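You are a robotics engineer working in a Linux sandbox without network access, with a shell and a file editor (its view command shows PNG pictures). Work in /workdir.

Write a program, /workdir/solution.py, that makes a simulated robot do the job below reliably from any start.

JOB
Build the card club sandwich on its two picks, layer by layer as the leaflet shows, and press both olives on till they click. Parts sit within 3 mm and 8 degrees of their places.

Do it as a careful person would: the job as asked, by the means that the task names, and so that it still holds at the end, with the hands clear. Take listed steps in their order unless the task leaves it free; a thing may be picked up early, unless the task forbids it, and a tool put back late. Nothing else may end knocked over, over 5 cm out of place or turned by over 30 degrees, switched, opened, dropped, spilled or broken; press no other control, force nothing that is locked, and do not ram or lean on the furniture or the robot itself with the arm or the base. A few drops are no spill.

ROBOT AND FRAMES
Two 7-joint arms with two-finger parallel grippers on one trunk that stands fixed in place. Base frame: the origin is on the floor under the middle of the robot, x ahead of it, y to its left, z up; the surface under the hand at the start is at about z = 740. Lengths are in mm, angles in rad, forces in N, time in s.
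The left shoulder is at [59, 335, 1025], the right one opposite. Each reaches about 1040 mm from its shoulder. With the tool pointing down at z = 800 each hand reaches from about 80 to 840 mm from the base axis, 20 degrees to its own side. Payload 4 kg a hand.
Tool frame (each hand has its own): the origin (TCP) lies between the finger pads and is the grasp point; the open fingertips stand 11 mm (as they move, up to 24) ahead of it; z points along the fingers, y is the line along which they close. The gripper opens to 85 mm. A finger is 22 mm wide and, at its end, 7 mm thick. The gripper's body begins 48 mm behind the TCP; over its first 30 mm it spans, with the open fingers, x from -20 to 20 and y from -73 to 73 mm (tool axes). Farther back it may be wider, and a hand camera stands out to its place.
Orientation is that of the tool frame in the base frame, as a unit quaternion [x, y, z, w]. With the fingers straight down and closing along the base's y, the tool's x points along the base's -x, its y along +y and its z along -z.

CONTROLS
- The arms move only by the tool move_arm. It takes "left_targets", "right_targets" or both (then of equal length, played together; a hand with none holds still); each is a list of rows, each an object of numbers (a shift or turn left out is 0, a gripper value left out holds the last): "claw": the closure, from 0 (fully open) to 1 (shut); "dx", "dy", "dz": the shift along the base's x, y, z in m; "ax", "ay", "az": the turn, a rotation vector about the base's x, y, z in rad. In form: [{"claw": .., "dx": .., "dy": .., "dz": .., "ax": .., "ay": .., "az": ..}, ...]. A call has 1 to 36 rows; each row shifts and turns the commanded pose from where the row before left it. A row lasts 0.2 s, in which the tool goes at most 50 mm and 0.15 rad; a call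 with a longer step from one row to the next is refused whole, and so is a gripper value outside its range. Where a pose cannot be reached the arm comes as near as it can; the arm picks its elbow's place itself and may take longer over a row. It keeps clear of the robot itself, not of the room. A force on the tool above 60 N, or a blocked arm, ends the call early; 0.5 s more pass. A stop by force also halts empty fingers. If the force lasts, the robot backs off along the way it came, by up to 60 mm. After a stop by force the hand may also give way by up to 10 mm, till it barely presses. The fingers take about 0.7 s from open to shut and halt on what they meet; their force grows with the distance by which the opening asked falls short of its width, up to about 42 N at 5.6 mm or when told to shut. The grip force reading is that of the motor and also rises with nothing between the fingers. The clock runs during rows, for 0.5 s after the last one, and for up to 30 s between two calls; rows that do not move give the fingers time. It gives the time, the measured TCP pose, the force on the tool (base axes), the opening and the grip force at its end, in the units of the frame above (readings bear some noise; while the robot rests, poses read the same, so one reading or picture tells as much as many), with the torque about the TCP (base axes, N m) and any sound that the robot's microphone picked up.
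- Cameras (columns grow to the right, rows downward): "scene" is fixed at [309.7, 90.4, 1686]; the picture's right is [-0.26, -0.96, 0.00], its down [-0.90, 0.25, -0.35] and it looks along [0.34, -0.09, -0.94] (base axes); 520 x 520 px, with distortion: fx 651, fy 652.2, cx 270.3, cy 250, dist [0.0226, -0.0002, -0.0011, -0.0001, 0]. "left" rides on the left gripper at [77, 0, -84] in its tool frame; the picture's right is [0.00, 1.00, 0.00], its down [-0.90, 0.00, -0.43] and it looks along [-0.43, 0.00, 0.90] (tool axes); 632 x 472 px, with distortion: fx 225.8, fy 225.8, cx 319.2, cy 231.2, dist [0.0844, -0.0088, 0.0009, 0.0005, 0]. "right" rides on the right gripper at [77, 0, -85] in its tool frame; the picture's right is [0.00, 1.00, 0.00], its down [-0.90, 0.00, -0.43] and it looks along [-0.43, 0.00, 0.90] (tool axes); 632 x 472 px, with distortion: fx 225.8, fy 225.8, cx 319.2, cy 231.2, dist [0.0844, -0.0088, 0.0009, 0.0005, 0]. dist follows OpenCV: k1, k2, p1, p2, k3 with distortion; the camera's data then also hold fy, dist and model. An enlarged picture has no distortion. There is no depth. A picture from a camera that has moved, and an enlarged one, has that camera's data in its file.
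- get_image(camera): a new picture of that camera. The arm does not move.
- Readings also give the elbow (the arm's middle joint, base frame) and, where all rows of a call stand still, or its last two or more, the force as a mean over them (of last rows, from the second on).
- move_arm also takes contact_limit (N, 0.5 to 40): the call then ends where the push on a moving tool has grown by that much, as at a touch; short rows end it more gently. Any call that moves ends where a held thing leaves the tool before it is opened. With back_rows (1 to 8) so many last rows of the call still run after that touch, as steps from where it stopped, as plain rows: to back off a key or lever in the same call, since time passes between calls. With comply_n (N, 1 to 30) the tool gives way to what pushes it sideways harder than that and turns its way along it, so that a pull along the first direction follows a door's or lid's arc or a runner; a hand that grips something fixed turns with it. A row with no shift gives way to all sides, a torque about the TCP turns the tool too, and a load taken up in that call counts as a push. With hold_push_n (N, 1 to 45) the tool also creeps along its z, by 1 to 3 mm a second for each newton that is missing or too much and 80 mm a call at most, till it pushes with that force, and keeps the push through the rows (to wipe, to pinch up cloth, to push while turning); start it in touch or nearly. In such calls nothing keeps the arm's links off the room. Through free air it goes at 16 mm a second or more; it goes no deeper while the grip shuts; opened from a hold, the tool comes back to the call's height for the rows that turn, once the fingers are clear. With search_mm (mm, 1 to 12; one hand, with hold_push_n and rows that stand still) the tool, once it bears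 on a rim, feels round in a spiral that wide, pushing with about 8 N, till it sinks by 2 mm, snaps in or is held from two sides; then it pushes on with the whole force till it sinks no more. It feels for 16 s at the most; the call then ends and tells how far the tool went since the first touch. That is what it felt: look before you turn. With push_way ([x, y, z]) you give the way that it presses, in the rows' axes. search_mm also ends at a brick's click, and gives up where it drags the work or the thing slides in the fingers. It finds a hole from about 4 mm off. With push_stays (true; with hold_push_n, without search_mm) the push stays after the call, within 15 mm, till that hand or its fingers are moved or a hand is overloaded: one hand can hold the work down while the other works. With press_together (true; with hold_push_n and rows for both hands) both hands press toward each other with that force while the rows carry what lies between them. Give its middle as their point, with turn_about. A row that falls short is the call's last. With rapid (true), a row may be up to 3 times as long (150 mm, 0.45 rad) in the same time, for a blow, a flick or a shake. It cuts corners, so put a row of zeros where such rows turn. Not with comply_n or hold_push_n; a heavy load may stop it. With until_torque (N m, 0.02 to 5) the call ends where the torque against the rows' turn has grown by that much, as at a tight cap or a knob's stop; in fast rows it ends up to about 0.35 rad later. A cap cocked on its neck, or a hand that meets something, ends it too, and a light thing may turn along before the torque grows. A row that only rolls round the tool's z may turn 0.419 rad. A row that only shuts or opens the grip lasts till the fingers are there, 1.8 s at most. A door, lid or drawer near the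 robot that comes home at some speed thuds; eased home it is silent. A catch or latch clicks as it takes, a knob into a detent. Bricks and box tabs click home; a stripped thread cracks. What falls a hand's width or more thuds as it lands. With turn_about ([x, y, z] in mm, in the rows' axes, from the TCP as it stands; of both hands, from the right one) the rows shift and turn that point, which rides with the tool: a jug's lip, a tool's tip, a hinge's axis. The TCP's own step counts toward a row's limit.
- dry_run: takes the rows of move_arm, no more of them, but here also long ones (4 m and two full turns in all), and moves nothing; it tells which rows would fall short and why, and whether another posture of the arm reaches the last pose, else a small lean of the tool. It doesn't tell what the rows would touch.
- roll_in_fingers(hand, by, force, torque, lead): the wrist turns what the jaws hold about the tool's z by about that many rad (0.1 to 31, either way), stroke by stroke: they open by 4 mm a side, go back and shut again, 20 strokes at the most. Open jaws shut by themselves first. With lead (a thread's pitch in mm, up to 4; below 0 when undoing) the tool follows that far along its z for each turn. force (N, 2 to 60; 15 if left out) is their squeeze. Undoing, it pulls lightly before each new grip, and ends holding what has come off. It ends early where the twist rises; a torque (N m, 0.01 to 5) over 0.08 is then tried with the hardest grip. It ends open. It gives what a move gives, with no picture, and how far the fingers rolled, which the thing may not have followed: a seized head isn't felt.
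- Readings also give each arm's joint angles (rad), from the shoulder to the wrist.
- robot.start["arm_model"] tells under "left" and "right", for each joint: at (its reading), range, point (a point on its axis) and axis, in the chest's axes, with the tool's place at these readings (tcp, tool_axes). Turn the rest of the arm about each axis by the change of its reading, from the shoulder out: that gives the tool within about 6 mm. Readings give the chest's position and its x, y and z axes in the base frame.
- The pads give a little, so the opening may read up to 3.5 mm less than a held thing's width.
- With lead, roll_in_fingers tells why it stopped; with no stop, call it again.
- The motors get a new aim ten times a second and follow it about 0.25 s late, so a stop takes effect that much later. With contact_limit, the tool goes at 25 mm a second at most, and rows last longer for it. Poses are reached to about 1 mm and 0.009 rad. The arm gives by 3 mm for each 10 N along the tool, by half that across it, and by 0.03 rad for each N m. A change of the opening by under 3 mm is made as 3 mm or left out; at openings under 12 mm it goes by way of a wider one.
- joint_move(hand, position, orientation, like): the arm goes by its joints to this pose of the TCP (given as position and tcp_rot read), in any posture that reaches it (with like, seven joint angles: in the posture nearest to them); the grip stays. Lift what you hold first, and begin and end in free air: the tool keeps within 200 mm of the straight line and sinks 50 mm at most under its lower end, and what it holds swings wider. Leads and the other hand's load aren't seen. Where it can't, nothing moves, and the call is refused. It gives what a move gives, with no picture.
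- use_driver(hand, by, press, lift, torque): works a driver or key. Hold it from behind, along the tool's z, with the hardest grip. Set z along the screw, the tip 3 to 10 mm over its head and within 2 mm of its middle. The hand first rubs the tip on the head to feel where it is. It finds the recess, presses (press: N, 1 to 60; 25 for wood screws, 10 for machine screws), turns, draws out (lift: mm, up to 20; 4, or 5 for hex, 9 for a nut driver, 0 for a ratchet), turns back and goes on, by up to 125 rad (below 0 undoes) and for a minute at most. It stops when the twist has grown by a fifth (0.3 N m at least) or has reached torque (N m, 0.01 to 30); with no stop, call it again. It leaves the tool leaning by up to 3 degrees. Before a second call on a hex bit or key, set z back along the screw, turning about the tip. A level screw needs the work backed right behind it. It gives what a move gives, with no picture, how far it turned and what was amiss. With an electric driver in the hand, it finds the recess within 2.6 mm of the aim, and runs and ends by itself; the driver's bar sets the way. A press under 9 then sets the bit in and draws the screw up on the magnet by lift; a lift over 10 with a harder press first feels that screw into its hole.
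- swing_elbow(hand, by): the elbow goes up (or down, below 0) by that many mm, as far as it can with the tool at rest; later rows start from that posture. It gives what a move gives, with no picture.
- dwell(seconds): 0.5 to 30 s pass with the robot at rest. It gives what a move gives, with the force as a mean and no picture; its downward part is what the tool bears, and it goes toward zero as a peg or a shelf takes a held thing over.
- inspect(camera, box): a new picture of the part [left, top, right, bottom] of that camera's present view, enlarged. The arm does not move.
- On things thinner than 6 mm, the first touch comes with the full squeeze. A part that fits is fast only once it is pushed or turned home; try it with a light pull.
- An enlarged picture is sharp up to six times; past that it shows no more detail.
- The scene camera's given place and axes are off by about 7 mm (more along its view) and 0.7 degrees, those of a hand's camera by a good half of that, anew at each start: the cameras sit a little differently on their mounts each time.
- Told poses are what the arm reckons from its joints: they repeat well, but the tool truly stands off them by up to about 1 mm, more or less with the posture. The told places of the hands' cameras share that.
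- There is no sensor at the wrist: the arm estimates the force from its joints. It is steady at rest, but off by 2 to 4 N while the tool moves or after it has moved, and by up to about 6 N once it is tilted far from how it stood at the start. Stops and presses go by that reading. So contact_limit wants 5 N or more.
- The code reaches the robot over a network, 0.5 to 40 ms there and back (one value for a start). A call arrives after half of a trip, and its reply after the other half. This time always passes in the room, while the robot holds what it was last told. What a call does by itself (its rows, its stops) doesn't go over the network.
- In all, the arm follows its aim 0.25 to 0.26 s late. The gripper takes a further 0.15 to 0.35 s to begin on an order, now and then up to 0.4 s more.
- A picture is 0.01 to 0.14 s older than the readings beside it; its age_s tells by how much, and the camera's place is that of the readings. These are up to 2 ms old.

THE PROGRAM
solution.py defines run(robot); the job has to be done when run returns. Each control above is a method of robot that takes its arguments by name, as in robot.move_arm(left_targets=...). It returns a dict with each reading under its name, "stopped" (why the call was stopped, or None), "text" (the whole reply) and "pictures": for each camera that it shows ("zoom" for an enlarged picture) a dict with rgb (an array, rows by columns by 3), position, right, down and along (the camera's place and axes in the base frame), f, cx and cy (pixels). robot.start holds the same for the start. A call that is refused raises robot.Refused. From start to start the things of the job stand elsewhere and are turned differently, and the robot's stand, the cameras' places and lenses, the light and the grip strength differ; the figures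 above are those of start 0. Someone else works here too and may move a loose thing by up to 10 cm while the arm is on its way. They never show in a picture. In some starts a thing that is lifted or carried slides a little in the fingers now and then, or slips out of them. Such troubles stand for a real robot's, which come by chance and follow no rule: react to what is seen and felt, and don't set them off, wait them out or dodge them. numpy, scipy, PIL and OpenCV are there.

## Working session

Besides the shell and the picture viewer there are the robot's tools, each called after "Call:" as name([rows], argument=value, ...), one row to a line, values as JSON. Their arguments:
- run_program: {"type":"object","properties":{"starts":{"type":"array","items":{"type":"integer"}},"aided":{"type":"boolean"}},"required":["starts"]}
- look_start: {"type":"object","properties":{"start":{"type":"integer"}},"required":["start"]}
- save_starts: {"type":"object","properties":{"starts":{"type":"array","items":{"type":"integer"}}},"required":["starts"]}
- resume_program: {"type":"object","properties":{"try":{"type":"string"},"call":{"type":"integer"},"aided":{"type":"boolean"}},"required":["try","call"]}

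Start 0 reads:
t: 0.0
left_position: [470.2, 271.5, 1090.7]
left_tcp_rot: [-0.001, 1.0, 0.0, -0.001]
left_ft_force: [0.0, 0.0, 0.0]
left_moment: [0.0, 0.0, 0.0]
left_finger_gap: 85.1
left_finger_force: 0.1
left_joint angles: [-0.227, 0.284, -0.503, 1.417, 0.136, 1.475, 2.869]
left_elbow: [170.8, 362.1, 1429.0]
right_position: [506.9, -195.2, 1049.8]
right_tcp_rot: [-0.001, 1.0, 0.0, -0.001]
right_ft_force: [0.0, 0.0, 0.0]
right_moment: [0.0, 0.0, 0.0]
right_finger_gap: 85.1
right_finger_force: 0.1
right_joint angles: [-0.218, 0.513, -0.857, 1.344, 0.382, 1.456, 2.525]
right_elbow: [255.9, -381.1, 1394.1]
chest position: [-0.1, -0.1, 1024.9]
chest axes: [[1.0, 0.0004, 0.0], [-0.0004, 1.0, 0.0], [0.0, 0.0, 1.0]]
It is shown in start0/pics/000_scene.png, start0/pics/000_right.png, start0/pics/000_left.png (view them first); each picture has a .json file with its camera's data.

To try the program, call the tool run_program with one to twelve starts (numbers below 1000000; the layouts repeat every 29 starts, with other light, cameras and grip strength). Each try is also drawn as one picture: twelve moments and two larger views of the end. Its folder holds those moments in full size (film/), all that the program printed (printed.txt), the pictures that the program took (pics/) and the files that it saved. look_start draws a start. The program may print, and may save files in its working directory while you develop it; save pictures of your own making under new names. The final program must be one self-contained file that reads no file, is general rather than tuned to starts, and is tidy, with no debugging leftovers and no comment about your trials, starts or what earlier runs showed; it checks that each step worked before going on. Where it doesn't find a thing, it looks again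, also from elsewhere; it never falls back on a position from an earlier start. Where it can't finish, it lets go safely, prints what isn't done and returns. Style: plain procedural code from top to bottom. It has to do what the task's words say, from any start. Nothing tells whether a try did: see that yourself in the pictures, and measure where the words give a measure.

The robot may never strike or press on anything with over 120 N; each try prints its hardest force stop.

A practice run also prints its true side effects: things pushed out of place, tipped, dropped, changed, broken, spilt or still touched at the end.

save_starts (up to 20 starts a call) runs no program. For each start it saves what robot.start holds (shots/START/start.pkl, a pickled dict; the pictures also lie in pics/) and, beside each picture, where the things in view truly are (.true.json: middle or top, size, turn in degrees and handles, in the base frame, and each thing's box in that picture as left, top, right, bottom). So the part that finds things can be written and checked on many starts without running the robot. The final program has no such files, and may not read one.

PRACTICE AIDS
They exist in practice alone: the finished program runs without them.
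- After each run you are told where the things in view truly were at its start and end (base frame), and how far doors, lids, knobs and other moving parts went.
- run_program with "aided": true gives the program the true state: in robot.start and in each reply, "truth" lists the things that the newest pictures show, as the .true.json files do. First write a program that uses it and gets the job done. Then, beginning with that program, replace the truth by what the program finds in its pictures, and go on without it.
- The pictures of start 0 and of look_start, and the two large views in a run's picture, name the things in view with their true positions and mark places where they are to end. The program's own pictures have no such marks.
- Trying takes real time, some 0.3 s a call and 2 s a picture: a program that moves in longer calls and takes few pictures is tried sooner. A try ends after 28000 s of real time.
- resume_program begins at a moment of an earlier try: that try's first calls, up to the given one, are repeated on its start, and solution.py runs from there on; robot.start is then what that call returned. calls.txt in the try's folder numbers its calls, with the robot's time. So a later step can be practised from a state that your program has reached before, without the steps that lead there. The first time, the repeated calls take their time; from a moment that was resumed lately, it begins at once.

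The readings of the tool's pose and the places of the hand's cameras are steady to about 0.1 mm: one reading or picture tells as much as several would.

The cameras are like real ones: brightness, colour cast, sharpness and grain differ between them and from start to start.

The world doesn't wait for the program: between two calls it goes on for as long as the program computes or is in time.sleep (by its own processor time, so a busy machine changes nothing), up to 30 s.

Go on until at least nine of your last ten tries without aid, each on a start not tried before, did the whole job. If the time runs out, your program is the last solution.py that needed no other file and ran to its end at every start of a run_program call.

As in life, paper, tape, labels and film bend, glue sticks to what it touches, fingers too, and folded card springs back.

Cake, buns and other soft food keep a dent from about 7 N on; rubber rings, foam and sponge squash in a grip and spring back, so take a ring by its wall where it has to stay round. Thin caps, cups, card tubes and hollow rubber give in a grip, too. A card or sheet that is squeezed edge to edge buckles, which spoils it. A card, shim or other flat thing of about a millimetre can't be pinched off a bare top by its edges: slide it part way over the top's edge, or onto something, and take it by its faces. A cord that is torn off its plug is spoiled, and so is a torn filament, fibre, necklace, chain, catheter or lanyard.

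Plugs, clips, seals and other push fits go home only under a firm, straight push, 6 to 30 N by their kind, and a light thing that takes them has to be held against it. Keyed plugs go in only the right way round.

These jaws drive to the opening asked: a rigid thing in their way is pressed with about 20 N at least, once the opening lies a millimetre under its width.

```bash
cd /workdir; ls -laR . | head -50; cat start0/pics/*.json
```

```text
.:
total 16
drwxr-xr-x  4 agent agent 4096 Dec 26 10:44 .
drwxr-xr-x 22 root  root  4096 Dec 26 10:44 ..
drwxr-xr-x  2 agent agent 4096 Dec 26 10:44 pics
drwxr-xr-x  3 agent agent 4096 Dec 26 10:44 start0

./pics:
total 8
drwxr-xr-x 2 agent agent 4096 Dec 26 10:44 .
drwxr-xr-x 4 agent agent 4096 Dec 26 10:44 ..

./start0:
total 12
drwxr-xr-x 3 agent agent 4096 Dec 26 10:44 .
drwxr-xr-x 4 agent agent 4096 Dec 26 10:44 ..
drwxr-xr-x 2 agent agent 4096 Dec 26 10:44 pics

./start0/pics:
total 1132
drwxr-xr-x 2 agent agent   4096 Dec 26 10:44 .
drwxr-xr-x 3 agent agent   4096 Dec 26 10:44 ..
-rw-r--r-- 1 agent agent    268 Jan  1  1970 000_left.json
-rw-r--r-- 1 agent agent 335193 Jan  1  1970 000_left.png
-rw-r--r-- 1 agent agent    272 Jan  1  1970 000_right.json
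-rw-r--r-- 1 agent agent 387876 Jan  1  1970 000_right.png
-rw-r--r-- 1 agent agent    276 Jan  1  1970 000_scene.json
-rw-r--r-- 1 agent agent 412814 Jan  1  1970 000_scene.png
{"position": [393.7, 270.8, 1175.6], "right": [-0.0011, 1.0, 0.0017], "down": [0.903, 0.0003, 0.4296], "along": [0.4296, 0.002, -0.903], "f": 225.8, "cx": 319.2, "cy": 231.2, "fy": 225.8, "dist": [0.0844, -0.0088, 0.0009, 0.0005, 0], "model": "radial", "age_s": 0.021}{"position": [430.2, -196.1, 1134.3], "right": [-0.0014, 1.0, 0.0019], "down": [0.9034, 0.0005, 0.4289], "along": [0.4289, 0.0023, -0.9034], "f": 225.8, "cx": 319.2, "cy": 231.2, "fy": 225.8, "dist": [0.0844, -0.0088, 0.0009, 0.0005, 0], "model": "radial", "age_s": 0.033}{"position": [309.7, 90.4, 1686.0], "right": [-0.2633, -0.9647, 0.0], "down": [-0.9023, 0.2463, -0.3539], "along": [0.3414, -0.0932, -0.9353], "f": 651.0, "cx": 270.3, "cy": 250.0, "fy": 652.2, "dist": [0.0226, -0.0002, -0.0011, -0.0001, 0], "model": "radial", "age_s": 0.112}
```

View /workdir/start0/pics/000_scene.png

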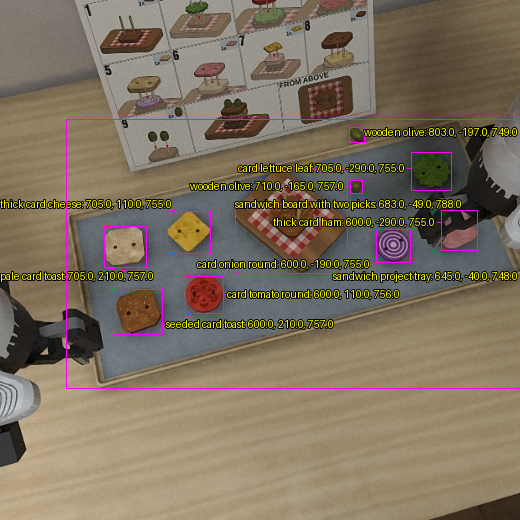

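View /workdir/start0/pics/000_right.png

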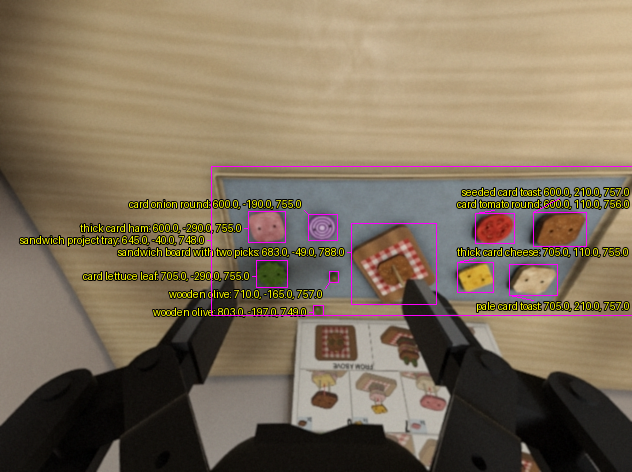

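View /workdir/start0/pics/000_left.png

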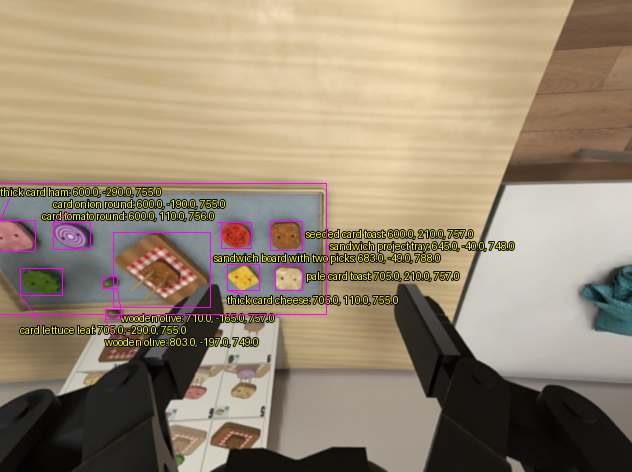

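Call:
save_starts(starts=[0,1,2,3,4,5,6,7,8,9,10,11,12,13,14,15,16,17,18,19])

```text
shots/0: start.pkl, pics/000_scene.true.json, pics/000_right.true.json, pics/000_left.true.json
shots/1: start.pkl, pics/000_scene.true.json, pics/000_right.true.json, pics/000_left.true.json
shots/2: start.pkl, pics/000_scene.true.json, pics/000_right.true.json, pics/000_left.true.json
shots/3: start.pkl, pics/000_scene.true.json, pics/000_right.true.json, pics/000_left.true.json
shots/4: start.pkl, pics/000_scene.true.json, pics/000_right.true.json, pics/000_left.true.json
shots/5: start.pkl, pics/000_scene.true.json, pics/000_right.true.json, pics/000_left.true.json
shots/6: start.pkl, pics/000_scene.true.json, pics/000_right.true.json, pics/000_left.true.json
shots/7: start.pkl, pics/000_scene.true.json, pics/000_right.true.json, pics/000_left.true.json
shots/8: start.pkl, pics/000_scene.true.json, pics/000_right.true.json, pics/000_left.true.json
shots/9: start.pkl, pics/000_scene.true.json, pics/000_right.true.json, pics/000_left.true.json
shots/10: start.pkl, pics/000_scene.true.json, pics/000_right.true.json, pics/000_left.true.json
shots/11: start.pkl, pics/000_scene.true.json, pics/000_right.true.json, pics/000_left.true.json
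shots/12: start.pkl, pics/000_scene.true.json, pics/000_right.true.json, pics/000_left.true.json
shots/13: start.pkl, pics/000_scene.true.json, pics/000_right.true.json, pics/000_left.true.json
shots/14: start.pkl, pics/000_scene.true.json, pics/000_right.true.json, pics/000_left.true.json
shots/15: start.pkl, pics/000_scene.true.json, pics/000_right.true.json, pics/000_left.true.json
shots/16: start.pkl, pics/000_scene.true.json, pics/000_right.true.json, pics/000_left.true.json
shots/17: start.pkl, pics/000_scene.true.json, pics/000_right.true.json, pics/000_left.true.json
shots/18: start.pkl, pics/000_scene.true.json, pics/000_right.true.json, pics/000_left.true.json
shots/19: start.pkl, pics/000_scene.true.json, pics/000_right.true.json, pics/000_left.true.json
```

Call:
look_start(start=1)

```text
t: 0.0
left_position: [486.5, 242.3, 1055.6]
left_tcp_rot: [0.0, 1.0, 0.0, 0.0]
left_ft_force: [0.0, 0.0, 0.0]
left_moment: [0.0, 0.0, 0.0]
left_finger_gap: 85.2
left_finger_force: 0.0
left_joint angles: [-0.063, 0.333, -0.375, 1.449, 0.122, 1.382, 2.826]
left_elbow: [195.0, 344.1, 1423.1]
right_position: [509.9, -188.0, 1013.9]
right_tcp_rot: [0.0, 1.0, 0.0, 0.0]
right_ft_force: [0.0, 0.0, 0.0]
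right_moment: [0.0, 0.0, 0.0]
right_finger_gap: 85.2
right_finger_force: 0.1
right_joint angles: [-0.225, 0.564, -0.897, 1.414, 0.44, 1.37, 2.461]
right_elbow: [273.7, -387.2, 1383.0]
chest position: [-0.0, 0.0, 1024.8]
chest axes: [[1.0, 0.0, 0.0], [0.0, 1.0, 0.0], [0.0, 0.0, 1.0]]
pictures: runs/002_start1/pics/000_scene.png, runs/002_start1/pics/000_right.png, runs/002_start1/pics/000_left.png
```

```bash
cd /workdir; cat shots/0/pics/000_scene.true.json; echo; ls shots/0 shots/0/pics; python3 -c "
import pickle
d=pickle.load(open('shots/0/start.pkl','rb'))
for k,v in d.items():
    if k!='pictures': print(k,repr(v)[:3000])
for k,v in d['pictures'].items(): print(k,{a:(b if a!='rgb' else b.shape) for a,b in v.items()})
"; nproc; free -g; python3 -V; pip list 2>/dev/null
```

```text
{"time_s": 0.0, "things": [{"name": "sandwich board with two picks", "centre": [683.0, -49.0, 788.0], "size": [150.0, 115.0, 86.0], "yaw": -147.0, "tilt": 0, "foot_top_z": [745.0, 831.0], "box": [235, 169, 347, 273]}, {"name": "card lettuce leaf", "centre": [705.0, -290.0, 755.0], "size": [62.0, 62.0, 5.0], "yaw": -82.0, "tilt": 0, "foot_top_z": [753.0, 758.0], "box": [411, 152, 451, 190]}, {"name": "card tomato round", "centre": [600.0, 110.0, 756.0], "size": [56.0, 56.0, 6.0], "yaw": -102.0, "tilt": 0, "foot_top_z": [753.0, 759.0], "box": [185, 276, 223, 313]}, {"name": "card onion round", "centre": [600.0, -190.0, 755.0], "size": [52.0, 52.0, 5.0], "yaw": -75.0, "tilt": 0, "foot_top_z": [753.0, 758.0], "box": [376, 229, 410, 262]}, {"name": "pale card toast", "centre": [705.0, 210.0, 757.0], "size": [58.0, 58.0, 9.0], "yaw": -96.0, "tilt": 0, "foot_top_z": [753.0, 762.0], "box": [104, 226, 146, 267]}, {"name": "thick card ham", "centre": [600.0, -290.0, 755.0], "size": [60.0, 57.0, 5.0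], "yaw": -80.0, "tilt": 0, "foot_top_z": [753.0, 758.0], "box": [441, 210, 477, 250]}, {"name": "thick card cheese", "centre": [705.0, 110.0, 755.0], "size": [67.0, 67.0, 5.0], "yaw": -104.0, "tilt": 0, "foot_top_z": [753.0, 758.0], "box": [167, 211, 210, 253]}, {"name": "seeded card toast", "centre": [600.0, 210.0, 757.0], "size": [58.0, 58.0, 9.0], "yaw": -85.0, "tilt": 0, "foot_top_z": [753.0, 762.0], "box": [115, 289, 162, 334]}, {"name": "wooden olive", "centre": [710.0, -165.0, 757.0], "size": [18.0, 18.0, 24.0], "yaw": 90.0, "tilt": 0, "foot_top_z": [745.0, 769.0], "box": [350, 180, 362, 193]}, {"name": "wooden olive", "centre": [803.0, -197.0, 749.0], "size": [18.0, 18.0, 24.0], "yaw": -150.0, "tilt": 90, "foot_top_z": [740.0, 758.0], "box": [349, 127, 364, 142]}, {"name": "sandwich project tray", "centre": [645.0, -40.0, 748.0], "size": [660.0, 280.0, 16.0], "yaw": -90.0, "tilt": 0, "foot_top_z": [740.0, 756.0], "box": [66, 119, 524, 388]}]}
shots/0:
pics
start.pkl

shots/0/pics:
000_left.json
000_left.png
000_left.true.json
000_right.json
000_right.png
000_right.true.json
000_scene.json
000_scene.png
000_scene.true.json
stopped None
text 't: 0.0\nleft_position: [470.2, 271.5, 1090.7]\nleft_tcp_rot: [-0.001, 1.0, 0.0, -0.001]\nleft_ft_force: [0.0, 0.0, 0.0]\nleft_moment: [0.0, 0.0, 0.0]\nleft_finger_gap: 85.1\nleft_finger_force: 0.1\nleft_joint angles: [-0.227, 0.284, -0.503, 1.417, 0.136, 1.475, 2.869]\nleft_elbow: [170.8, 362.1, 1429.0]\nright_position: [506.9, -195.2, 1049.8]\nright_tcp_rot: [-0.001, 1.0, 0.0, -0.001]\nright_ft_force: [0.0, 0.0, 0.0]\nright_moment: [0.0, 0.0, 0.0]\nright_finger_gap: 85.1\nright_finger_force: 0.1\nright_joint angles: [-0.218, 0.513, -0.857, 1.344, 0.382, 1.456, 2.525]\nright_elbow: [255.9, -381.1, 1394.1]\nchest position: [-0.1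, -0.1, 1024.9]\nchest axes: [[1.0, 0.0004, 0.0], [-0.0004, 1.0, 0.0], [0.0, 0.0, 1.0]]'
t 0.0
left_position [470.2, 271.5, 1090.7]
left_tcp_rot [-0.001, 1.0, 0.0, -0.001]
left_ft_force [0.0, 0.0, 0.0]
left_moment [0.0, 0.0, 0.0]
left_finger_gap 85.1
left_finger_force 0.1
left_joint angles [-0.227, 0.284, -0.503, 1.417, 0.136, 1.475, 2.869]
left_elbow [170.8, 362.1, 1429.0]
right_position [506.9, -195.2, 1049.8]
right_tcp_rot [-0.001, 1.0, 0.0, -0.001]
right_ft_force [0.0, 0.0, 0.0]
right_moment [0.0, 0.0, 0.0]
right_finger_gap 85.1
right_finger_force 0.1
right_joint angles [-0.218, 0.513, -0.857, 1.344, 0.382, 1.456, 2.525]
right_elbow [255.9, -381.1, 1394.1]
chest position [-0.1, -0.1, 1024.9]
chest axes [[1.0, 0.0004, 0.0], [-0.0004, 1.0, 0.0], [0.0, 0.0, 1.0]]
arm_model {'left': {'at': [-0.22742, 0.28519, -0.50353, 1.41668, 0.13614, 1.47533, 2.86862], 'range': [[-3.05433, 3.05433], [-2.19911, 2.19911], [-3.05433, 3.05433], [0.03491, 2.53073], [-3.05433, 3.05433], [-2.04204, 2.04204], [-3.05433, 3.05433]], 'point': [[60.0, 330.0, -128.4], [58.8, 335.2, 0.0], [115.0, 354.8, 201.9], [171.1, 362.0, 404.6], [369.3, 300.2, 385.4], [470.8, 271.6, 375.2], [470.6, 271.4, 207.8]], 'axis': [[0.0, 0.0, -1.0], [-0.2254, 0.9743, 0.0], [0.2742, 0.0634, 0.9596], [0.2537, 0.9577, -0.1358], [0.9587, -0.2676, -0.0962], [0.2687, 0.9632, -0.0007], [-0.0011, -0.0004, -1.0]], 'slides': [False, False, False, False, False, False, False], 'tcp': [470.4, 271.3, 65.7], 'tool_axes': [[-1.0, -0.0008, 0.0011], [-0.0008, 1.0, -0.0004], [-0.0011, -0.0004, -1.0]]}, 'right': {'at': [-0.21834, 0.5133, -0.85661, 1.34355, 0.38205, 1.45491, 2.52636], 'range': [[-3.05433, 3.05433], [-2.19911, 2.19911], [-3.05433, 3.05433], [0.03491, 2.53073], [-3.05433, 3.05433], [-2.04204, 2.04204], [-3.05433, 3.05433]],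 'point': [[60.0, -330.0, -128.4], [58.8, -335.2, 0.0], [158.3, -363.9, 183.3], [256.0, -381.3, 368.9], [421.7, -256.6, 346.9], [507.4, -195.6, 334.5], [507.0, -195.5, 167.0]], 'axis': [[0.0, 0.0, 1.0], [0.2167, 0.9762, 0.0], [-0.4794, 0.1064, -0.8711], [-0.5007, 0.782, 0.3711], [-0.8102, -0.5743, 0.1171], [-0.5782, 0.8159, 0.0008], [0.0016, 0.0001, 1.0]], 'slides': [False, False, False, False, False, False, False], 'tcp': [506.8, -195.5, 25.0], 'tool_axes': [[-1.0, -0.0012, 0.0016], [-0.0012, 1.0, -0.0001], [-0.0016, -0.0001, -1.0]]}}
scene {'position': array([ 309.7,   90.4, 1686. ]), 'right': array([-0.2633, -0.9647,  0.    ]), 'down': array([-0.9023,  0.2463, -0.3539]), 'along': array([ 0.3414, -0.0932, -0.9353]), 'f': 651.0, 'cx': 270.3, 'cy': 250.0, 'fy': 652.2, 'dist': array([ 0.0226, -0.0002, -0.0011, -0.0001,  0.    ]), 'model': 'radial', 'age_s': 0.112, 'rgb': (520, 520, 3)}
right {'position': array([ 430.2, -196.1, 1134.3]), 'right': array([-0.0014,  1.    ,  0.0019]), 'down': array([9.034e-01, 5.000e-04, 4.289e-01]), 'along': array([ 0.4289,  0.0023, -0.9034]), 'f': 225.8, 'cx': 319.2, 'cy': 231.2, 'fy': 225.8, 'dist': array([ 0.0844, -0.0088,  0.0009,  0.0005,  0.    ]), 'model': 'radial', 'age_s': 0.033, 'rgb': (472, 632, 3)}
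left {'position': array([ 393.7,  270.8, 1175.6]), 'right': array([-0.0011,  1.    ,  0.0017]), 'down': array([9.030e-01, 3.000e-04, 4.296e-01]), 'along': array([ 0.4296,  0.002 , -0.903 ]), 'f': 225.8, 'cx': 319.2, 'cy': 231.2, 'fy': 225.8, 'dist': array([ 0.0844, -0.0088,  0.0009,  0.0005,  0.    ]), 'model': 'radial', 'age_s': 0.021, 'rgb': (472, 632, 3)}
2
               total        used        free      shared  buff/cache   available
Mem:               3           0           3           0           0           3
Swap:              0           0           0
Python 3.13.15
```

View /workdir/runs/002_start1/pics/000_scene.png

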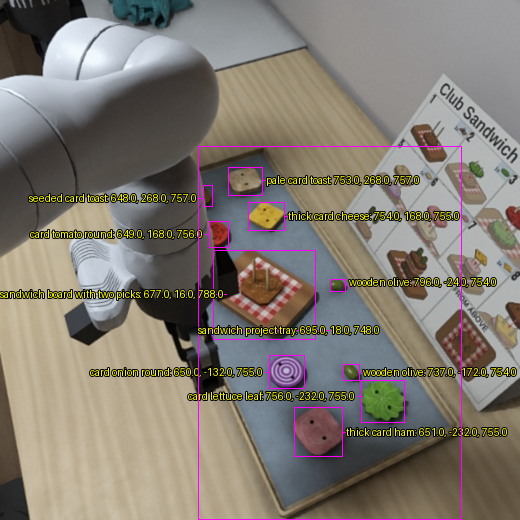

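Call:
save_starts(starts=[20,21,22,23,24,25,26,27,28,29,30,31,32,33,34,35,36,37,38,39])

```text
shots/20: start.pkl, pics/000_scene.true.json, pics/000_right.true.json, pics/000_left.true.json
shots/21: start.pkl, pics/000_scene.true.json, pics/000_right.true.json, pics/000_left.true.json
shots/22: start.pkl, pics/000_scene.true.json, pics/000_right.true.json, pics/000_left.true.json
shots/23: start.pkl, pics/000_scene.true.json, pics/000_right.true.json, pics/000_left.true.json
shots/24: start.pkl, pics/000_scene.true.json, pics/000_right.true.json, pics/000_left.true.json
shots/25: start.pkl, pics/000_scene.true.json, pics/000_right.true.json, pics/000_left.true.json
shots/26: start.pkl, pics/000_scene.true.json, pics/000_right.true.json, pics/000_left.true.json
shots/27: start.pkl, pics/000_scene.true.json, pics/000_right.true.json, pics/000_left.true.json
shots/28: start.pkl, pics/000_scene.true.json, pics/000_right.true.json, pics/000_left.true.json
shots/29: start.pkl, pics/000_scene.true.json, pics/000_right.true.json, pics/000_left.true.json
shots/30: start.pkl, pics/000_scene.true.json, pics/000_right.true.json, pics/000_left.true.json
shots/31: start.pkl, pics/000_scene.true.json, pics/000_right.true.json, pics/000_left.true.json
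shots/32: start.pkl, pics/000_scene.true.json, pics/000_right.true.json, pics/000_left.true.json
shots/33: start.pkl, pics/000_scene.true.json, pics/000_right.true.json, pics/000_left.true.json
shots/34: start.pkl, pics/000_scene.true.json, pics/000_right.true.json, pics/000_left.true.json
shots/35: start.pkl, pics/000_scene.true.json, pics/000_right.true.json, pics/000_left.true.json
shots/36: start.pkl, pics/000_scene.true.json, pics/000_right.true.json, pics/000_left.true.json
shots/37: start.pkl, pics/000_scene.true.json, pics/000_right.true.json, pics/000_left.true.json
shots/38: start.pkl, pics/000_scene.true.json, pics/000_right.true.json, pics/000_left.true.json
shots/39: start.pkl, pics/000_scene.true.json, pics/000_right.true.json, pics/000_left.true.json
```

```bash
cd /workdir; mkdir -p v; cat > sheet.py <<'E'
import pickle,sys,numpy as np,cv2
def sheet(ims,cols,name):
    h=max(i.shape[0] for i in ims);w=max(i.shape[1] for i in ims)
    rows=(len(ims)+cols-1)//cols
    o=np.zeros((rows*h,cols*w,3),np.uint8)
    for k,i in enumerate(ims):
        o[k//cols*h:k//cols*h+i.shape[0],k%cols*w:k%cols*w+i.shape[1]]=i
    cv2.imwrite(name,o[...,::-1])
if __name__=='__main__':
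    ims=[pickle.load(open(f'shots/{s}/start.pkl','rb'))['pictures']['scene']['rgb'] for s in range(12)]
    sheet(ims,4,'v/a.png')
E
python3 sheet.py
python3 - <<'E'
import json,pickle
for s in range(40):
    T={}
    ol=[]
    for c in ['scene','left','right']:
        for t in json.load(open(f'shots/{s}/pics/000_{c}.true.json'))['things']:
            if t['name']=='wooden olive':
                x=(t['centre'],t['yaw'],t['tilt'])
                if x not in ol: ol.append(x)
            else: T[t['name']]=t
    d=pickle.load(open(f'shots/{s}/start.pkl','rb'))
    print(s,'scene',d['pictures']['scene']['position'],d['pictures']['scene']['rgb'].shape,d['pictures']['scene']['f'],d['pictures']['left']['rgb'].shape,d['pictures']['left']['f'],d['left_position'],d['right_position'])
    print('    ',' '.join(f"{k.split()[-1] if 'toast' not in k else k.split()[0]}:{[int(a) for a in t['centre']]}/{int(t['yaw'])}" for k,t in T.items()))
    print('    ',ol)
E
```

```text
0 scene [ 309.7   90.4 1686. ] (520, 520, 3) 651.0 (472, 632, 3) 225.8 [470.2, 271.5, 1090.7] [506.9, -195.2, 1049.8]
     picks:[683, -49, 788]/-147 leaf:[705, -290, 755]/-82 round:[600, 110, 756]/-102 round:[600, -190, 755]/-75 pale:[705, 210, 757]/-96 ham:[600, -290, 755]/-80 cheese:[705, 110, 755]/-104 seeded:[600, 210, 757]/-85 tray:[645, -40, 748]/-90
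     [([710.0, -165.0, 757.0], 90.0, 0), ([803.0, -197.0, 749.0], -150.0, 90)]
1 scene [ 467.2 -502.1 1538.2] (520, 520, 3) 581.3 (472, 632, 3) 225.8 [486.5, 242.3, 1055.6] [509.9, -188.0, 1013.9]
     picks:[677, 16, 788]/-63 leaf:[756, -232, 755]/-82 round:[649, 168, 756]/-102 round:[650, -132, 755]/-75 pale:[753, 268, 757]/-96 ham:[651, -232, 755]/-80 cheese:[754, 168, 755]/-104 seeded:[648, 268, 757]/-85 tray:[695, 18, 748]/-90
     [([796.0, -24.0, 754.0], -25.0, 90), ([737.0, -172.0, 754.0], 99.0, 90)]
2 scene [ 392.3  609.7 1490.6] (520, 520, 3) 712.4 (472, 632, 3) 225.8 [483.4, 248.1, 995.9] [338.6, -538.8, 1038.6]
     picks:[695, 10, 788]/-90 leaf:[755, -240, 755]/-82 round:[650, 160, 756]/-102 round:[650, -140, 755]/-75 pale:[755, 260, 757]/-96 ham:[650, -240, 755]/-80 cheese:[755, 160, 755]/-104 seeded:[650, 260, 757]/-85 tray:[695, 10, 748]/-90
     [([819.0, -83.0, 754.0], 80.0, 90), ([739.0, -147.0, 754.0], 71.0, 90)]
3 scene [ 402.7 -541.6 1528.2] (520, 520, 3) 618.1 (472, 632, 3) 225.8 [499.8, 213.5, 1032.5] [432.0, -157.6, 1089.8]
     picks:[673, -41, 788]/-19 leaf:[705, -290, 755]/-82 round:[600, 110, 756]/-102 round:[600, -190, 755]/-75 pale:[705, 210, 757]/-96 ham:[600, -290, 755]/-80 cheese:[705, 110, 755]/-104 seeded:[600, 210, 757]/-85 tray:[645, -40, 748]/-90
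     [([803.0, -135.0, 749.0], 75.0, 90), ([805.0, -196.0, 749.0], 93.0, 90)]
4 scene [ 486.7  540.9 1373.9] (520, 520, 3) 549.6 (472, 632, 3) 225.8 [435.1, 150.2, 1063.0] [529.7, -336.2, 989.0]
     picks:[663, -146, 788]/132 leaf:[705, -390, 755]/-82 round:[600, 10, 756]/-102 round:[600, -290, 755]/-75 pale:[705, 110, 757]/-96 ham:[600, -390, 755]/-80 cheese:[705, 10, 755]/-104 seeded:[600, 110, 757]/-85 tray:[645, -140, 748]/-90
     [([726.0, -306.0, 754.0], 0.0, 90), ([765.0, -324.0, 754.0], 135.0, 90)]
5 scene [ 103.9  559.6 1324.7] (520, 520, 3) 715.8 (472, 632, 3) 225.8 [499.6, 335.0, 1005.9] [534.4, -96.6, 1018.1]
     picks:[645, 10, 788]/-90 leaf:[705, -240, 755]/-82 round:[600, 160, 756]/-102 round:[600, -140, 755]/-75 pale:[705, 260, 757]/-96 ham:[600, -240, 755]/-80 cheese:[705, 160, 755]/-104 seeded:[600, 260, 757]/-85 tray:[645, 10, 748]/-90 leaflet:[931, -41, 873]/-89
     [([799.0, -36.0, 749.0], 95.0, 90), ([802.0, -183.0, 749.0], 135.0, 90)]
6 scene [ 188.4 -594.  1501.8] (520, 520, 3) 578.2 (472, 632, 3) 225.8 [513.9, 177.0, 1002.7] [410.9, -206.6, 1084.1]
     picks:[620, -162, 788]/-100 leaf:[711, -416, 755]/-81 round:[602, -17, 756]/-101 round:[605, -317, 755]/-74 pale:[706, 84, 757]/-95 ham:[606, -417, 755]/-79 cheese:[707, -16, 755]/-103 seeded:[601, 83, 757]/-84 tray:[648, -167, 748]/-89
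     [([762.0, -295.0, 754.0], -110.0, 90), ([773.0, -346.0, 754.0], 116.0, 90)]
7 scene [ 440.3  509.  1521.5] (520, 520, 3) 612.9 (472, 632, 3) 225.8 [479.1, 256.7, 1069.9] [498.1, -217.1, 1038.8]
     picks:[618, -59, 788]/83 leaf:[705, -290, 755]/-82 round:[600, 110, 756]/-102 round:[600, -190, 755]/-75 pale:[705, 210, 757]/-96 ham:[600, -290, 755]/-80 cheese:[705, 110, 755]/-104 seeded:[600, 210, 757]/-85 tray:[645, -40, 748]/-90
     [([766.0, -174.0, 754.0], 136.0, 90), ([722.0, -222.0, 754.0], -105.0, 90)]
8 scene [ 434.9   35.  1719. ] (520, 520, 3) 610.9 (472, 632, 3) 225.8 [512.0, 182.0, 999.3] [516.5, -168.2, 999.5]
     picks:[676, -57, 788]/-16 leaf:[705, -290, 755]/-82 round:[600, 110, 756]/-102 round:[600, -190, 755]/-75 pale:[705, 210, 757]/-96 ham:[600, -290, 755]/-80 cheese:[705, 110, 755]/-104 seeded:[600, 210, 757]/-85 tray:[645, -40, 748]/-90 leaflet:[929, -87, 873]/-90
     [([692.0, -161.0, 754.0], -122.0, 90), ([710.0, -220.0, 757.0], 90.0, 0)]
9 scene [ 356.3  153.1 1682.9] (520, 520, 3) 604.8 (472, 632, 3) 225.8 [475.4, 264.2, 1016.6] [530.2, -120.2, 993.8]
     picks:[674, 5, 788]/77 leaf:[705, -240, 755]/-82 round:[600, 160, 756]/-102 round:[600, -140, 755]/-75 pale:[705, 260, 757]/-96 ham:[600, -240, 755]/-80 cheese:[705, 160, 755]/-104 seeded:[600, 260, 757]/-85 tray:[645, 10, 748]/-90 leaflet:[935, -15, 873]/-89
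     [([803.0, -77.0, 749.0], 75.0, 90), ([710.0, -170.0, 757.0], 90.0, 0)]
10 scene [ 108.3  865.5 1480. ] (520, 520, 3) 715.8 (472, 632, 3) 225.8 [481.3, 252.1, 1012.2] [434.6, -151.6, 1084.7]
     picks:[653, -15, 788]/-13 leaf:[711, -284, 755]/-81 round:[599, 114, 756]/-101 round:[604, -186, 755]/-74 pale:[702, 216, 757]/-95 ham:[606, -286, 755]/-79 cheese:[704, 116, 755]/-103 seeded:[597, 214, 757]/-84 tray:[646, -35, 748]/-89
     [([723.0, -133.0, 754.0], -83.0, 90), ([747.0, -184.0, 754.0], 147.0, 90)]
11 scene [ 436.1  259.7 1677.7] (520, 520, 3) 634.3 (472, 632, 3) 225.8 [460.4, 288.7, 1074.5] [515.5, -172.3, 1026.4]
     picks:[693, -9, 788]/-90 leaf:[753, -259, 755]/-82 round:[648, 141, 756]/-102 round:[648, -159, 755]/-75 pale:[753, 241, 757]/-96 ham:[648, -259, 755]/-80 cheese:[753, 141, 755]/-104 seeded:[648, 241, 757]/-85 tray:[693, -9, 748]/-90
     [([804.0, -144.0, 754.0], 7.0, 90), ([722.0, -178.0, 754.0], 112.0, 90)]
12 scene [ 135.1  870.6 1547.2] (520, 520, 3) 715.8 (472, 632, 3) 225.8 [407.8, 213.8, 1094.8] [325.2, -556.3, 1047.1]
     picks:[624, -22, 788]/89 leaf:[705, -290, 755]/-82 round:[600, 110, 756]/-102 round:[600, -190, 755]/-75 pale:[705, 210, 757]/-96 ham:[600, -290, 755]/-80 cheese:[705, 110, 755]/-104 seeded:[600, 210, 757]/-85
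     [([803.0, -163.0, 749.0], 169.0, 90), ([743.0, -160.0, 754.0], 62.0, 90)]
13 scene [ 229.4 -566.5 1424. ] (520, 520, 3) 581.3 (472, 632, 3) 225.8 [477.9, 259.6, 1047.1] [438.6, -138.9, 1076.0]
     picks:[645, -40, 788]/-90 leaf:[705, -290, 755]/-82 round:[600, 110, 756]/-102 round:[600, -190, 755]/-75 pale:[705, 210, 757]/-96 ham:[600, -290, 755]/-80 cheese:[705, 110, 755]/-104 seeded:[600, 210, 757]/-85 tray:[645, -40, 748]/-90
     [([798.0, -165.0, 749.0], -28.0, 90), ([753.0, -213.0, 754.0], -155.0, 90)]
14 scene [ -80.1 1166.2 1698.9] (520, 520, 3) 715.8 (472, 632, 3) 225.8 [476.5, 260.7, 1072.9] [492.2, -229.8, 1004.1]
     picks:[648, -58, 788]/-90 leaf:[709, -307, 755]/-82 round:[602, 92, 756]/-102 round:[603, -208, 755]/-75 pale:[706, 193, 757]/-96 ham:[604, -308, 755]/-80 cheese:[707, 93, 755]/-104 seeded:[601, 192, 757]/-85 tray:[648, -58, 748]/-90
     [([745.0, -88.0, 754.0], 162.0, 90), ([687.0, -203.0, 754.0], 38.0, 90)]
15 scene [ 292.8  771.7 1749.4] (520, 520, 3) 715.8 (472, 632, 3) 225.8 [399.2, 227.9, 1095.6] [528.6, -125.3, 996.2]
     picks:[695, 5, 788]/-91 leaf:[751, -246, 755]/-83 round:[652, 156, 756]/-103 round:[648, -144, 755]/-76 pale:[759, 254, 757]/-97 ham:[646, -244, 755]/-81 cheese:[757, 154, 755]/-105 seeded:[654, 256, 757]/-86 tray:[695, 5, 748]/-91
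     [([792.0, -99.0, 754.0], 73.0, 90), ([712.0, -164.0, 754.0], -178.0, 90)]
16 scene [ 403.4  600.3 1447.9] (520, 520, 3) 648.8 (472, 632, 3) 225.8 [492.4, 228.2, 1006.6] [519.6, -157.2, 990.3]
     picks:[627, -18, 788]/6 leaf:[705, -240, 755]/-82 round:[600, 160, 756]/-102 round:[600, -140, 755]/-75 pale:[705, 260, 757]/-96 ham:[600, -240, 755]/-80 cheese:[705, 160, 755]/-104 seeded:[600, 260, 757]/-85 tray:[645, 10, 748]/-90 leaflet:[920, -17, 873]/-87
     [([742.0, -135.0, 754.0], 101.0, 90), ([710.0, -170.0, 757.0], 90.0, 0)]
17 scene [ 314.3 -388.1 1573. ] (520, 520, 3) 715.8 (472, 632, 3) 225.8 [484.9, 244.8, 1065.2] [428.3, -167.1, 1069.5]
     picks:[693, -7, 788]/-90 leaf:[752, -257, 755]/-82 round:[649, 144, 756]/-102 round:[647, -156, 755]/-75 pale:[754, 243, 757]/-96 ham:[647, -256, 755]/-80 cheese:[754, 143, 755]/-104 seeded:[649, 244, 757]/-85 tray:[693, -7, 748]/-90
     [([737.0, -111.0, 754.0], 60.0, 90), ([794.0, -177.0, 754.0], -137.0, 90)]
18 scene [ 296.9  950.2 1503. ] (520, 520, 3) 715.8 (472, 632, 3) 225.8 [467.3, 277.5, 1033.3] [433.7, -152.1, 1094.6]
     picks:[671, -30, 788]/176 leaf:[705, -290, 755]/-82 round:[600, 110, 756]/-102 round:[600, -190, 755]/-75 pale:[705, 210, 757]/-96 ham:[600, -290, 755]/-80 cheese:[705, 110, 755]/-104 seeded:[600, 210, 757]/-85 tray:[645, -40, 748]/-90
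     [([805.0, -150.0, 749.0], 32.0, 90), ([806.0, -245.0, 749.0], -56.0, 90)]
19 scene [ 489.9 -450.4 1542.2] (520, 520, 3) 618.6 (472, 632, 3) 225.8 [491.0, 389.6, 1000.4] [526.7, -134.4, 1006.6]
     picks:[695, 60, 788]/-90 leaf:[755, -190, 755]/-82 round:[650, 210, 756]/-102 round:[650, -90, 755]/-75 pale:[755, 310, 757]/-96 ham:[650, -190, 755]/-80 cheese:[755, 210, 755]/-104 seeded:[650, 310, 757]/-85 tray:[695, 60, 748]/-90
     [([799.0, -31.0, 754.0], -55.0, 90), ([718.0, -92.0, 754.0], 105.0, 90)]
20 scene [ 439.4 -400.1 1580.6] (520, 520, 3) 607.8 (472, 632, 3) 225.8 [503.8, 408.2, 1025.7] [374.1, -46.4, 1041.9]
     picks:[645, 60, 788]/-90 leaf:[705, -190, 755]/-82 round:[600, 210, 756]/-102 round:[600, -90, 755]/-75 pale:[705, 310, 757]/-96 ham:[600, -190, 755]/-80 cheese:[705, 210, 755]/-104 seeded:[600, 310, 757]/-85 tray:[645, 60, 748]/-90
     [([795.0, -54.0, 749.0], -93.0, 90), ([743.0, -92.0, 754.0], -90.0, 90)]
21 scene [ 313.1 -666.  1475.1] (520, 520, 3) 581.1 (472, 632, 3) 225.8 [436.5, 144.1, 1066.3] [423.6, -178.3, 1072.3]
     picks:[617, -132, 788]/175 leaf:[705, -390, 755]/-82 round:[600, 10, 756]/-102 round:[600, -290, 755]/-75 pale:[705, 110, 757]/-96 ham:[600, -390, 755]/-80 cheese:[705, 10, 755]/-104 seeded:[600, 110, 757]/-85 tray:[645, -140, 748]/-90
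     [([801.0, -233.0, 749.0], -95.0, 90), ([680.0, -257.0, 754.0], 79.0, 90)]
22 scene [ 395.1  188.4 1690.9] (520, 520, 3) 623.3 (472, 632, 3) 225.8 [484.1, 245.2, 1004.2] [517.1, -168.1, 1018.2]
     picks:[648, -65, 788]/-89 leaf:[711, -315, 755]/-81 round:[601, 84, 756]/-101 round:[605, -216, 755]/-74 pale:[705, 185, 757]/-95 ham:[606, -316, 755]/-79 cheese:[706, 85, 755]/-103 seeded:[600, 184, 757]/-84 tray:[648, -65, 748]/-89 leaflet:[920, -121, 873]/-88
     [([706.0, -169.0, 754.0], 83.0, 90), ([689.0, -228.0, 754.0], -69.0, 90)]
23 scene [ 223.2 -649.7 1440.4] (520, 520, 3) 680.3 (472, 632, 3) 225.8 [526.4, 134.5, 1025.3] [481.6, -252.3, 1042.7]
     picks:[630, -121, 788]/-15 leaf:[705, -390, 755]/-82 round:[600, 10, 756]/-102 round:[600, -290, 755]/-75 pale:[705, 110, 757]/-96 ham:[600, -390, 755]/-80 cheese:[705, 10, 755]/-104 seeded:[600, 110, 757]/-85 tray:[645, -140, 748]/-90
     [([674.0, -301.0, 754.0], -115.0, 90), ([729.0, -317.0, 754.0], -18.0, 90)]
24 scene [ 388.6 -469.6 1591.8] (520, 520, 3) 593.7 (472, 632, 3) 225.8 [519.1, 256.8, 1047.9] [443.0, -124.4, 1073.6]
     picks:[634, -44, 788]/-135 leaf:[705, -290, 755]/-82 round:[600, 110, 756]/-102 round:[600, -190, 755]/-75 pale:[705, 210, 757]/-96 ham:[600, -290, 755]/-80 cheese:[705, 110, 755]/-104 seeded:[600, 210, 757]/-85 tray:[645, -40, 748]/-90
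     [([731.0, -168.0, 754.0], -90.0, 90), ([733.0, -221.0, 754.0], -19.0, 90)]
25 scene [ 460.   503.5 1498.3] (520, 520, 3) 578.4 (472, 632, 3) 225.8 [484.5, 244.7, 1014.8] [499.3, -215.4, 1038.1]
     picks:[645, -40, 788]/-90 leaf:[705, -290, 755]/-82 round:[600, 110, 756]/-102 round:[600, -190, 755]/-75 pale:[705, 210, 757]/-96 ham:[600, -290, 755]/-80 cheese:[705, 110, 755]/-104 seeded:[600, 210, 757]/-85 tray:[645, -40, 748]/-90
     [([760.0, -163.0, 754.0], 28.0, 90), ([763.0, -239.0, 754.0], -46.0, 90)]
26 scene [ 388.6 -110.  1711.1] (520, 520, 3) 639.0 (472, 632, 3) 225.8 [526.1, 136.5, 1012.5] [457.5, -294.0, 1023.9]
     picks:[645, -140, 788]/-90 leaf:[705, -390, 755]/-82 round:[600, 10, 756]/-102 round:[600, -290, 755]/-75 pale:[705, 110, 757]/-96 ham:[600, -390, 755]/-80 cheese:[705, 10, 755]/-104 seeded:[600, 110, 757]/-85 tray:[645, -140, 748]/-90
     [([759.0, -159.0, 754.0], 97.0, 90), ([739.0, -274.0, 754.0], -77.0, 90)]
27 scene [ 190.4   67.8 2009.7] (520, 520, 3) 715.8 (472, 632, 3) 225.8 [521.4, 152.2, 1014.8] [537.4, -322.5, 1002.4]
     picks:[648, -160, 788]/164 leaf:[705, -390, 755]/-82 round:[600, 10, 756]/-102 round:[600, -290, 755]/-75 pale:[705, 110, 757]/-96 ham:[600, -390, 755]/-80 cheese:[705, 10, 755]/-104 seeded:[600, 110, 757]/-85 tray:[645, -140, 748]/-90 leaflet:[905, -176, 873]/-88
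     [([761.0, -216.0, 754.0], 171.0, 90), ([746.0, -328.0, 754.0], 150.0, 90)]
28 scene [ 452.8  652.9 1312.1] (520, 520, 3) 581.8 (472, 632, 3) 225.8 [500.7, 211.2, 1029.1] [500.0, -214.5, 1027.8]
     picks:[645, -40, 788]/-90 leaf:[705, -290, 755]/-82 round:[600, 110, 756]/-102 round:[600, -190, 755]/-75 pale:[705, 210, 757]/-96 ham:[600, -290, 755]/-80 cheese:[705, 110, 755]/-104 seeded:[600, 210, 757]/-85 tray:[645, -40, 748]/-90
     [([673.0, -162.0, 754.0], -117.0, 90), ([801.0, -193.0, 749.0], -97.0, 90)]
29 scene [ 368.1 -549.9 1510.9] (520, 520, 3) 623.4 (472, 632, 3) 225.8 [500.6, 212.5, 1036.6] [440.4, -132.9, 1075.5]
     picks:[683, -49, 788]/-147 leaf:[705, -290, 755]/-82 round:[600, 110, 756]/-102 round:[600, -190, 755]/-75 pale:[705, 210, 757]/-96 ham:[600, -290, 755]/-80 cheese:[705, 110, 755]/-104 seeded:[600, 210, 757]/-85 tray:[645, -40, 748]/-90
     [([710.0, -165.0, 757.0], 90.0, 0), ([803.0, -197.0, 749.0], -150.0, 90)]
30 scene [ 502.8  657.1 1419.3] (520, 520, 3) 663.2 (472, 632, 3) 225.8 [464.5, 281.9, 1012.7] [440.9, -130.8, 1077.4]
     picks:[677, 16, 788]/-63 leaf:[756, -232, 755]/-82 round:[649, 168, 756]/-102 round:[650, -132, 755]/-75 pale:[753, 268, 757]/-96 ham:[651, -232, 755]/-80 cheese:[754, 168, 755]/-104 seeded:[648, 268, 757]/-85 tray:[695, 18, 748]/-90
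     [([796.0, -24.0, 754.0], -25.0, 90), ([737.0, -172.0, 754.0], 99.0, 90)]
31 scene [ 153.5 -517.7 1318.4] (520, 520, 3) 670.3 (472, 632, 3) 225.8 [529.3, 336.5, 1003.3] [435.2, -147.4, 1062.2]
     picks:[695, 10, 788]/-90 leaf:[755, -240, 755]/-82 round:[650, 160, 756]/-102 round:[650, -140, 755]/-75 pale:[755, 260, 757]/-96 ham:[650, -240, 755]/-80 cheese:[755, 160, 755]/-104 seeded:[650, 260, 757]/-85 tray:[695, 10, 748]/-90
     [([819.0, -83.0, 754.0], 80.0, 90), ([739.0, -147.0, 754.0], 71.0, 90)]
32 scene [ 256.3 -510.8 1489. ] (520, 520, 3) 564.9 (472, 632, 3) 225.8 [481.1, 253.5, 1005.0] [441.6, -127.7, 1097.9]
     picks:[673, -41, 788]/-19 leaf:[705, -290, 755]/-82 round:[600, 110, 756]/-102 round:[600, -190, 755]/-75 pale:[705, 210, 757]/-96 ham:[600, -290, 755]/-80 cheese:[705, 110, 755]/-104 seeded:[600, 210, 757]/-85 tray:[645, -40, 748]/-90
     [([803.0, -135.0, 749.0], 75.0, 90), ([805.0, -196.0, 749.0], 93.0, 90)]
33 scene [ 154.5  686.3 1633.8] (520, 520, 3) 715.8 (472, 632, 3) 225.8 [437.6, 141.1, 1092.9] [457.9, -292.3, 1051.0]
     picks:[663, -146, 788]/132 leaf:[705, -390, 755]/-82 round:[600, 10, 756]/-102 round:[600, -290, 755]/-75 pale:[705, 110, 757]/-96 ham:[600, -390, 755]/-80 cheese:[705, 10, 755]/-104 seeded:[600, 110, 757]/-85 tray:[645, -140, 748]/-90
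     [([726.0, -306.0, 754.0], 0.0, 90), ([765.0, -324.0, 754.0], 135.0, 90)]
34 scene [ 321.8 -480.9 1515.5] (520, 520, 3) 539.9 (472, 632, 3) 225.8 [510.9, 362.3, 1015.9] [436.1, -145.3, 1076.8]
     picks:[645, 10, 788]/-90 leaf:[705, -240, 755]/-82 round:[600, 160, 756]/-102 round:[600, -140, 755]/-75 pale:[705, 260, 757]/-96 ham:[600, -240, 755]/-80 cheese:[705, 160, 755]/-104 seeded:[600, 260, 757]/-85 tray:[645, 10, 748]/-90
     [([799.0, -36.0, 749.0], 95.0, 90), ([802.0, -183.0, 749.0], 135.0, 90)]
35 scene [ 292.2 -551.3 1587.8] (520, 520, 3) 663.0 (472, 632, 3) 225.8 [519.4, 160.8, 1025.9] [411.2, -206.0, 1091.6]
     picks:[620, -162, 788]/-100 leaf:[711, -416, 755]/-81 round:[602, -17, 756]/-101 round:[605, -317, 755]/-74 pale:[706, 84, 757]/-95 ham:[606, -417, 755]/-79 cheese:[707, -16, 755]/-103 seeded:[601, 83, 757]/-84 tray:[648, -167, 748]/-89
     [([762.0, -295.0, 754.0], -110.0, 90), ([773.0, -346.0, 754.0], 116.0, 90)]
36 scene [ 304.9  614.5 1313.9] (520, 520, 3) 611.6 (472, 632, 3) 225.8 [431.8, 157.7, 1089.4] [442.0, -126.8, 1092.4]
     picks:[618, -59, 788]/83 leaf:[705, -290, 755]/-82 round:[600, 110, 756]/-102 round:[600, -190, 755]/-75 pale:[705, 210, 757]/-96 ham:[600, -290, 755]/-80 cheese:[705, 110, 755]/-104 seeded:[600, 210, 757]/-85 tray:[645, -40, 748]/-90
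     [([766.0, -174.0, 754.0], 136.0, 90), ([722.0, -222.0, 754.0], -105.0, 90)]
37 scene [ 327.7 -456.7 1574.5] (520, 520, 3) 544.0 (472, 632, 3) 225.8 [475.7, 263.1, 1047.1] [438.5, -139.6, 1092.8]
     picks:[676, -57, 788]/-16 leaf:[705, -290, 755]/-82 round:[600, 110, 756]/-102 round:[600, -190, 755]/-75 pale:[705, 210, 757]/-96 ham:[600, -290, 755]/-80 cheese:[705, 110, 755]/-104 seeded:[600, 210, 757]/-85 tray:[645, -40, 748]/-90
     [([692.0, -161.0, 754.0], -122.0, 90), ([710.0, -220.0, 757.0], 90.0, 0)]
38 scene [-362.6 1409.5 2086.5] (520, 520, 3) 715.8 (472, 632, 3) 225.8 [484.2, 246.5, 1056.1] [505.9, -197.9, 996.4]
     picks:[674, 5, 788]/77 leaf:[705, -240, 755]/-82 round:[600, 160, 756]/-102 round:[600, -140, 755]/-75 pale:[705, 260, 757]/-96 ham:[600, -240, 755]/-80 cheese:[705, 160, 755]/-104 seeded:[600, 260, 757]/-85 tray:[645, 10, 748]/-90
     [([803.0, -77.0, 749.0], 75.0, 90), ([710.0, -170.0, 757.0], 90.0, 0)]
39 scene [ 398.2  660.3 1355. ] (520, 520, 3) 625.5 (472, 632, 3) 225.8 [462.7, 285.5, 1016.8] [516.3, -169.4, 1042.1]
     picks:[653, -15, 788]/-13 leaf:[711, -284, 755]/-81 round:[599, 114, 756]/-101 round:[604, -186, 755]/-74 pale:[702, 216, 757]/-95 ham:[606, -286, 755]/-79 cheese:[704, 116, 755]/-103 seeded:[597, 214, 757]/-84 tray:[646, -35, 748]/-89
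     [([723.0, -133.0, 754.0], -83.0, 90), ([747.0, -184.0, 754.0], 147.0, 90)]
```

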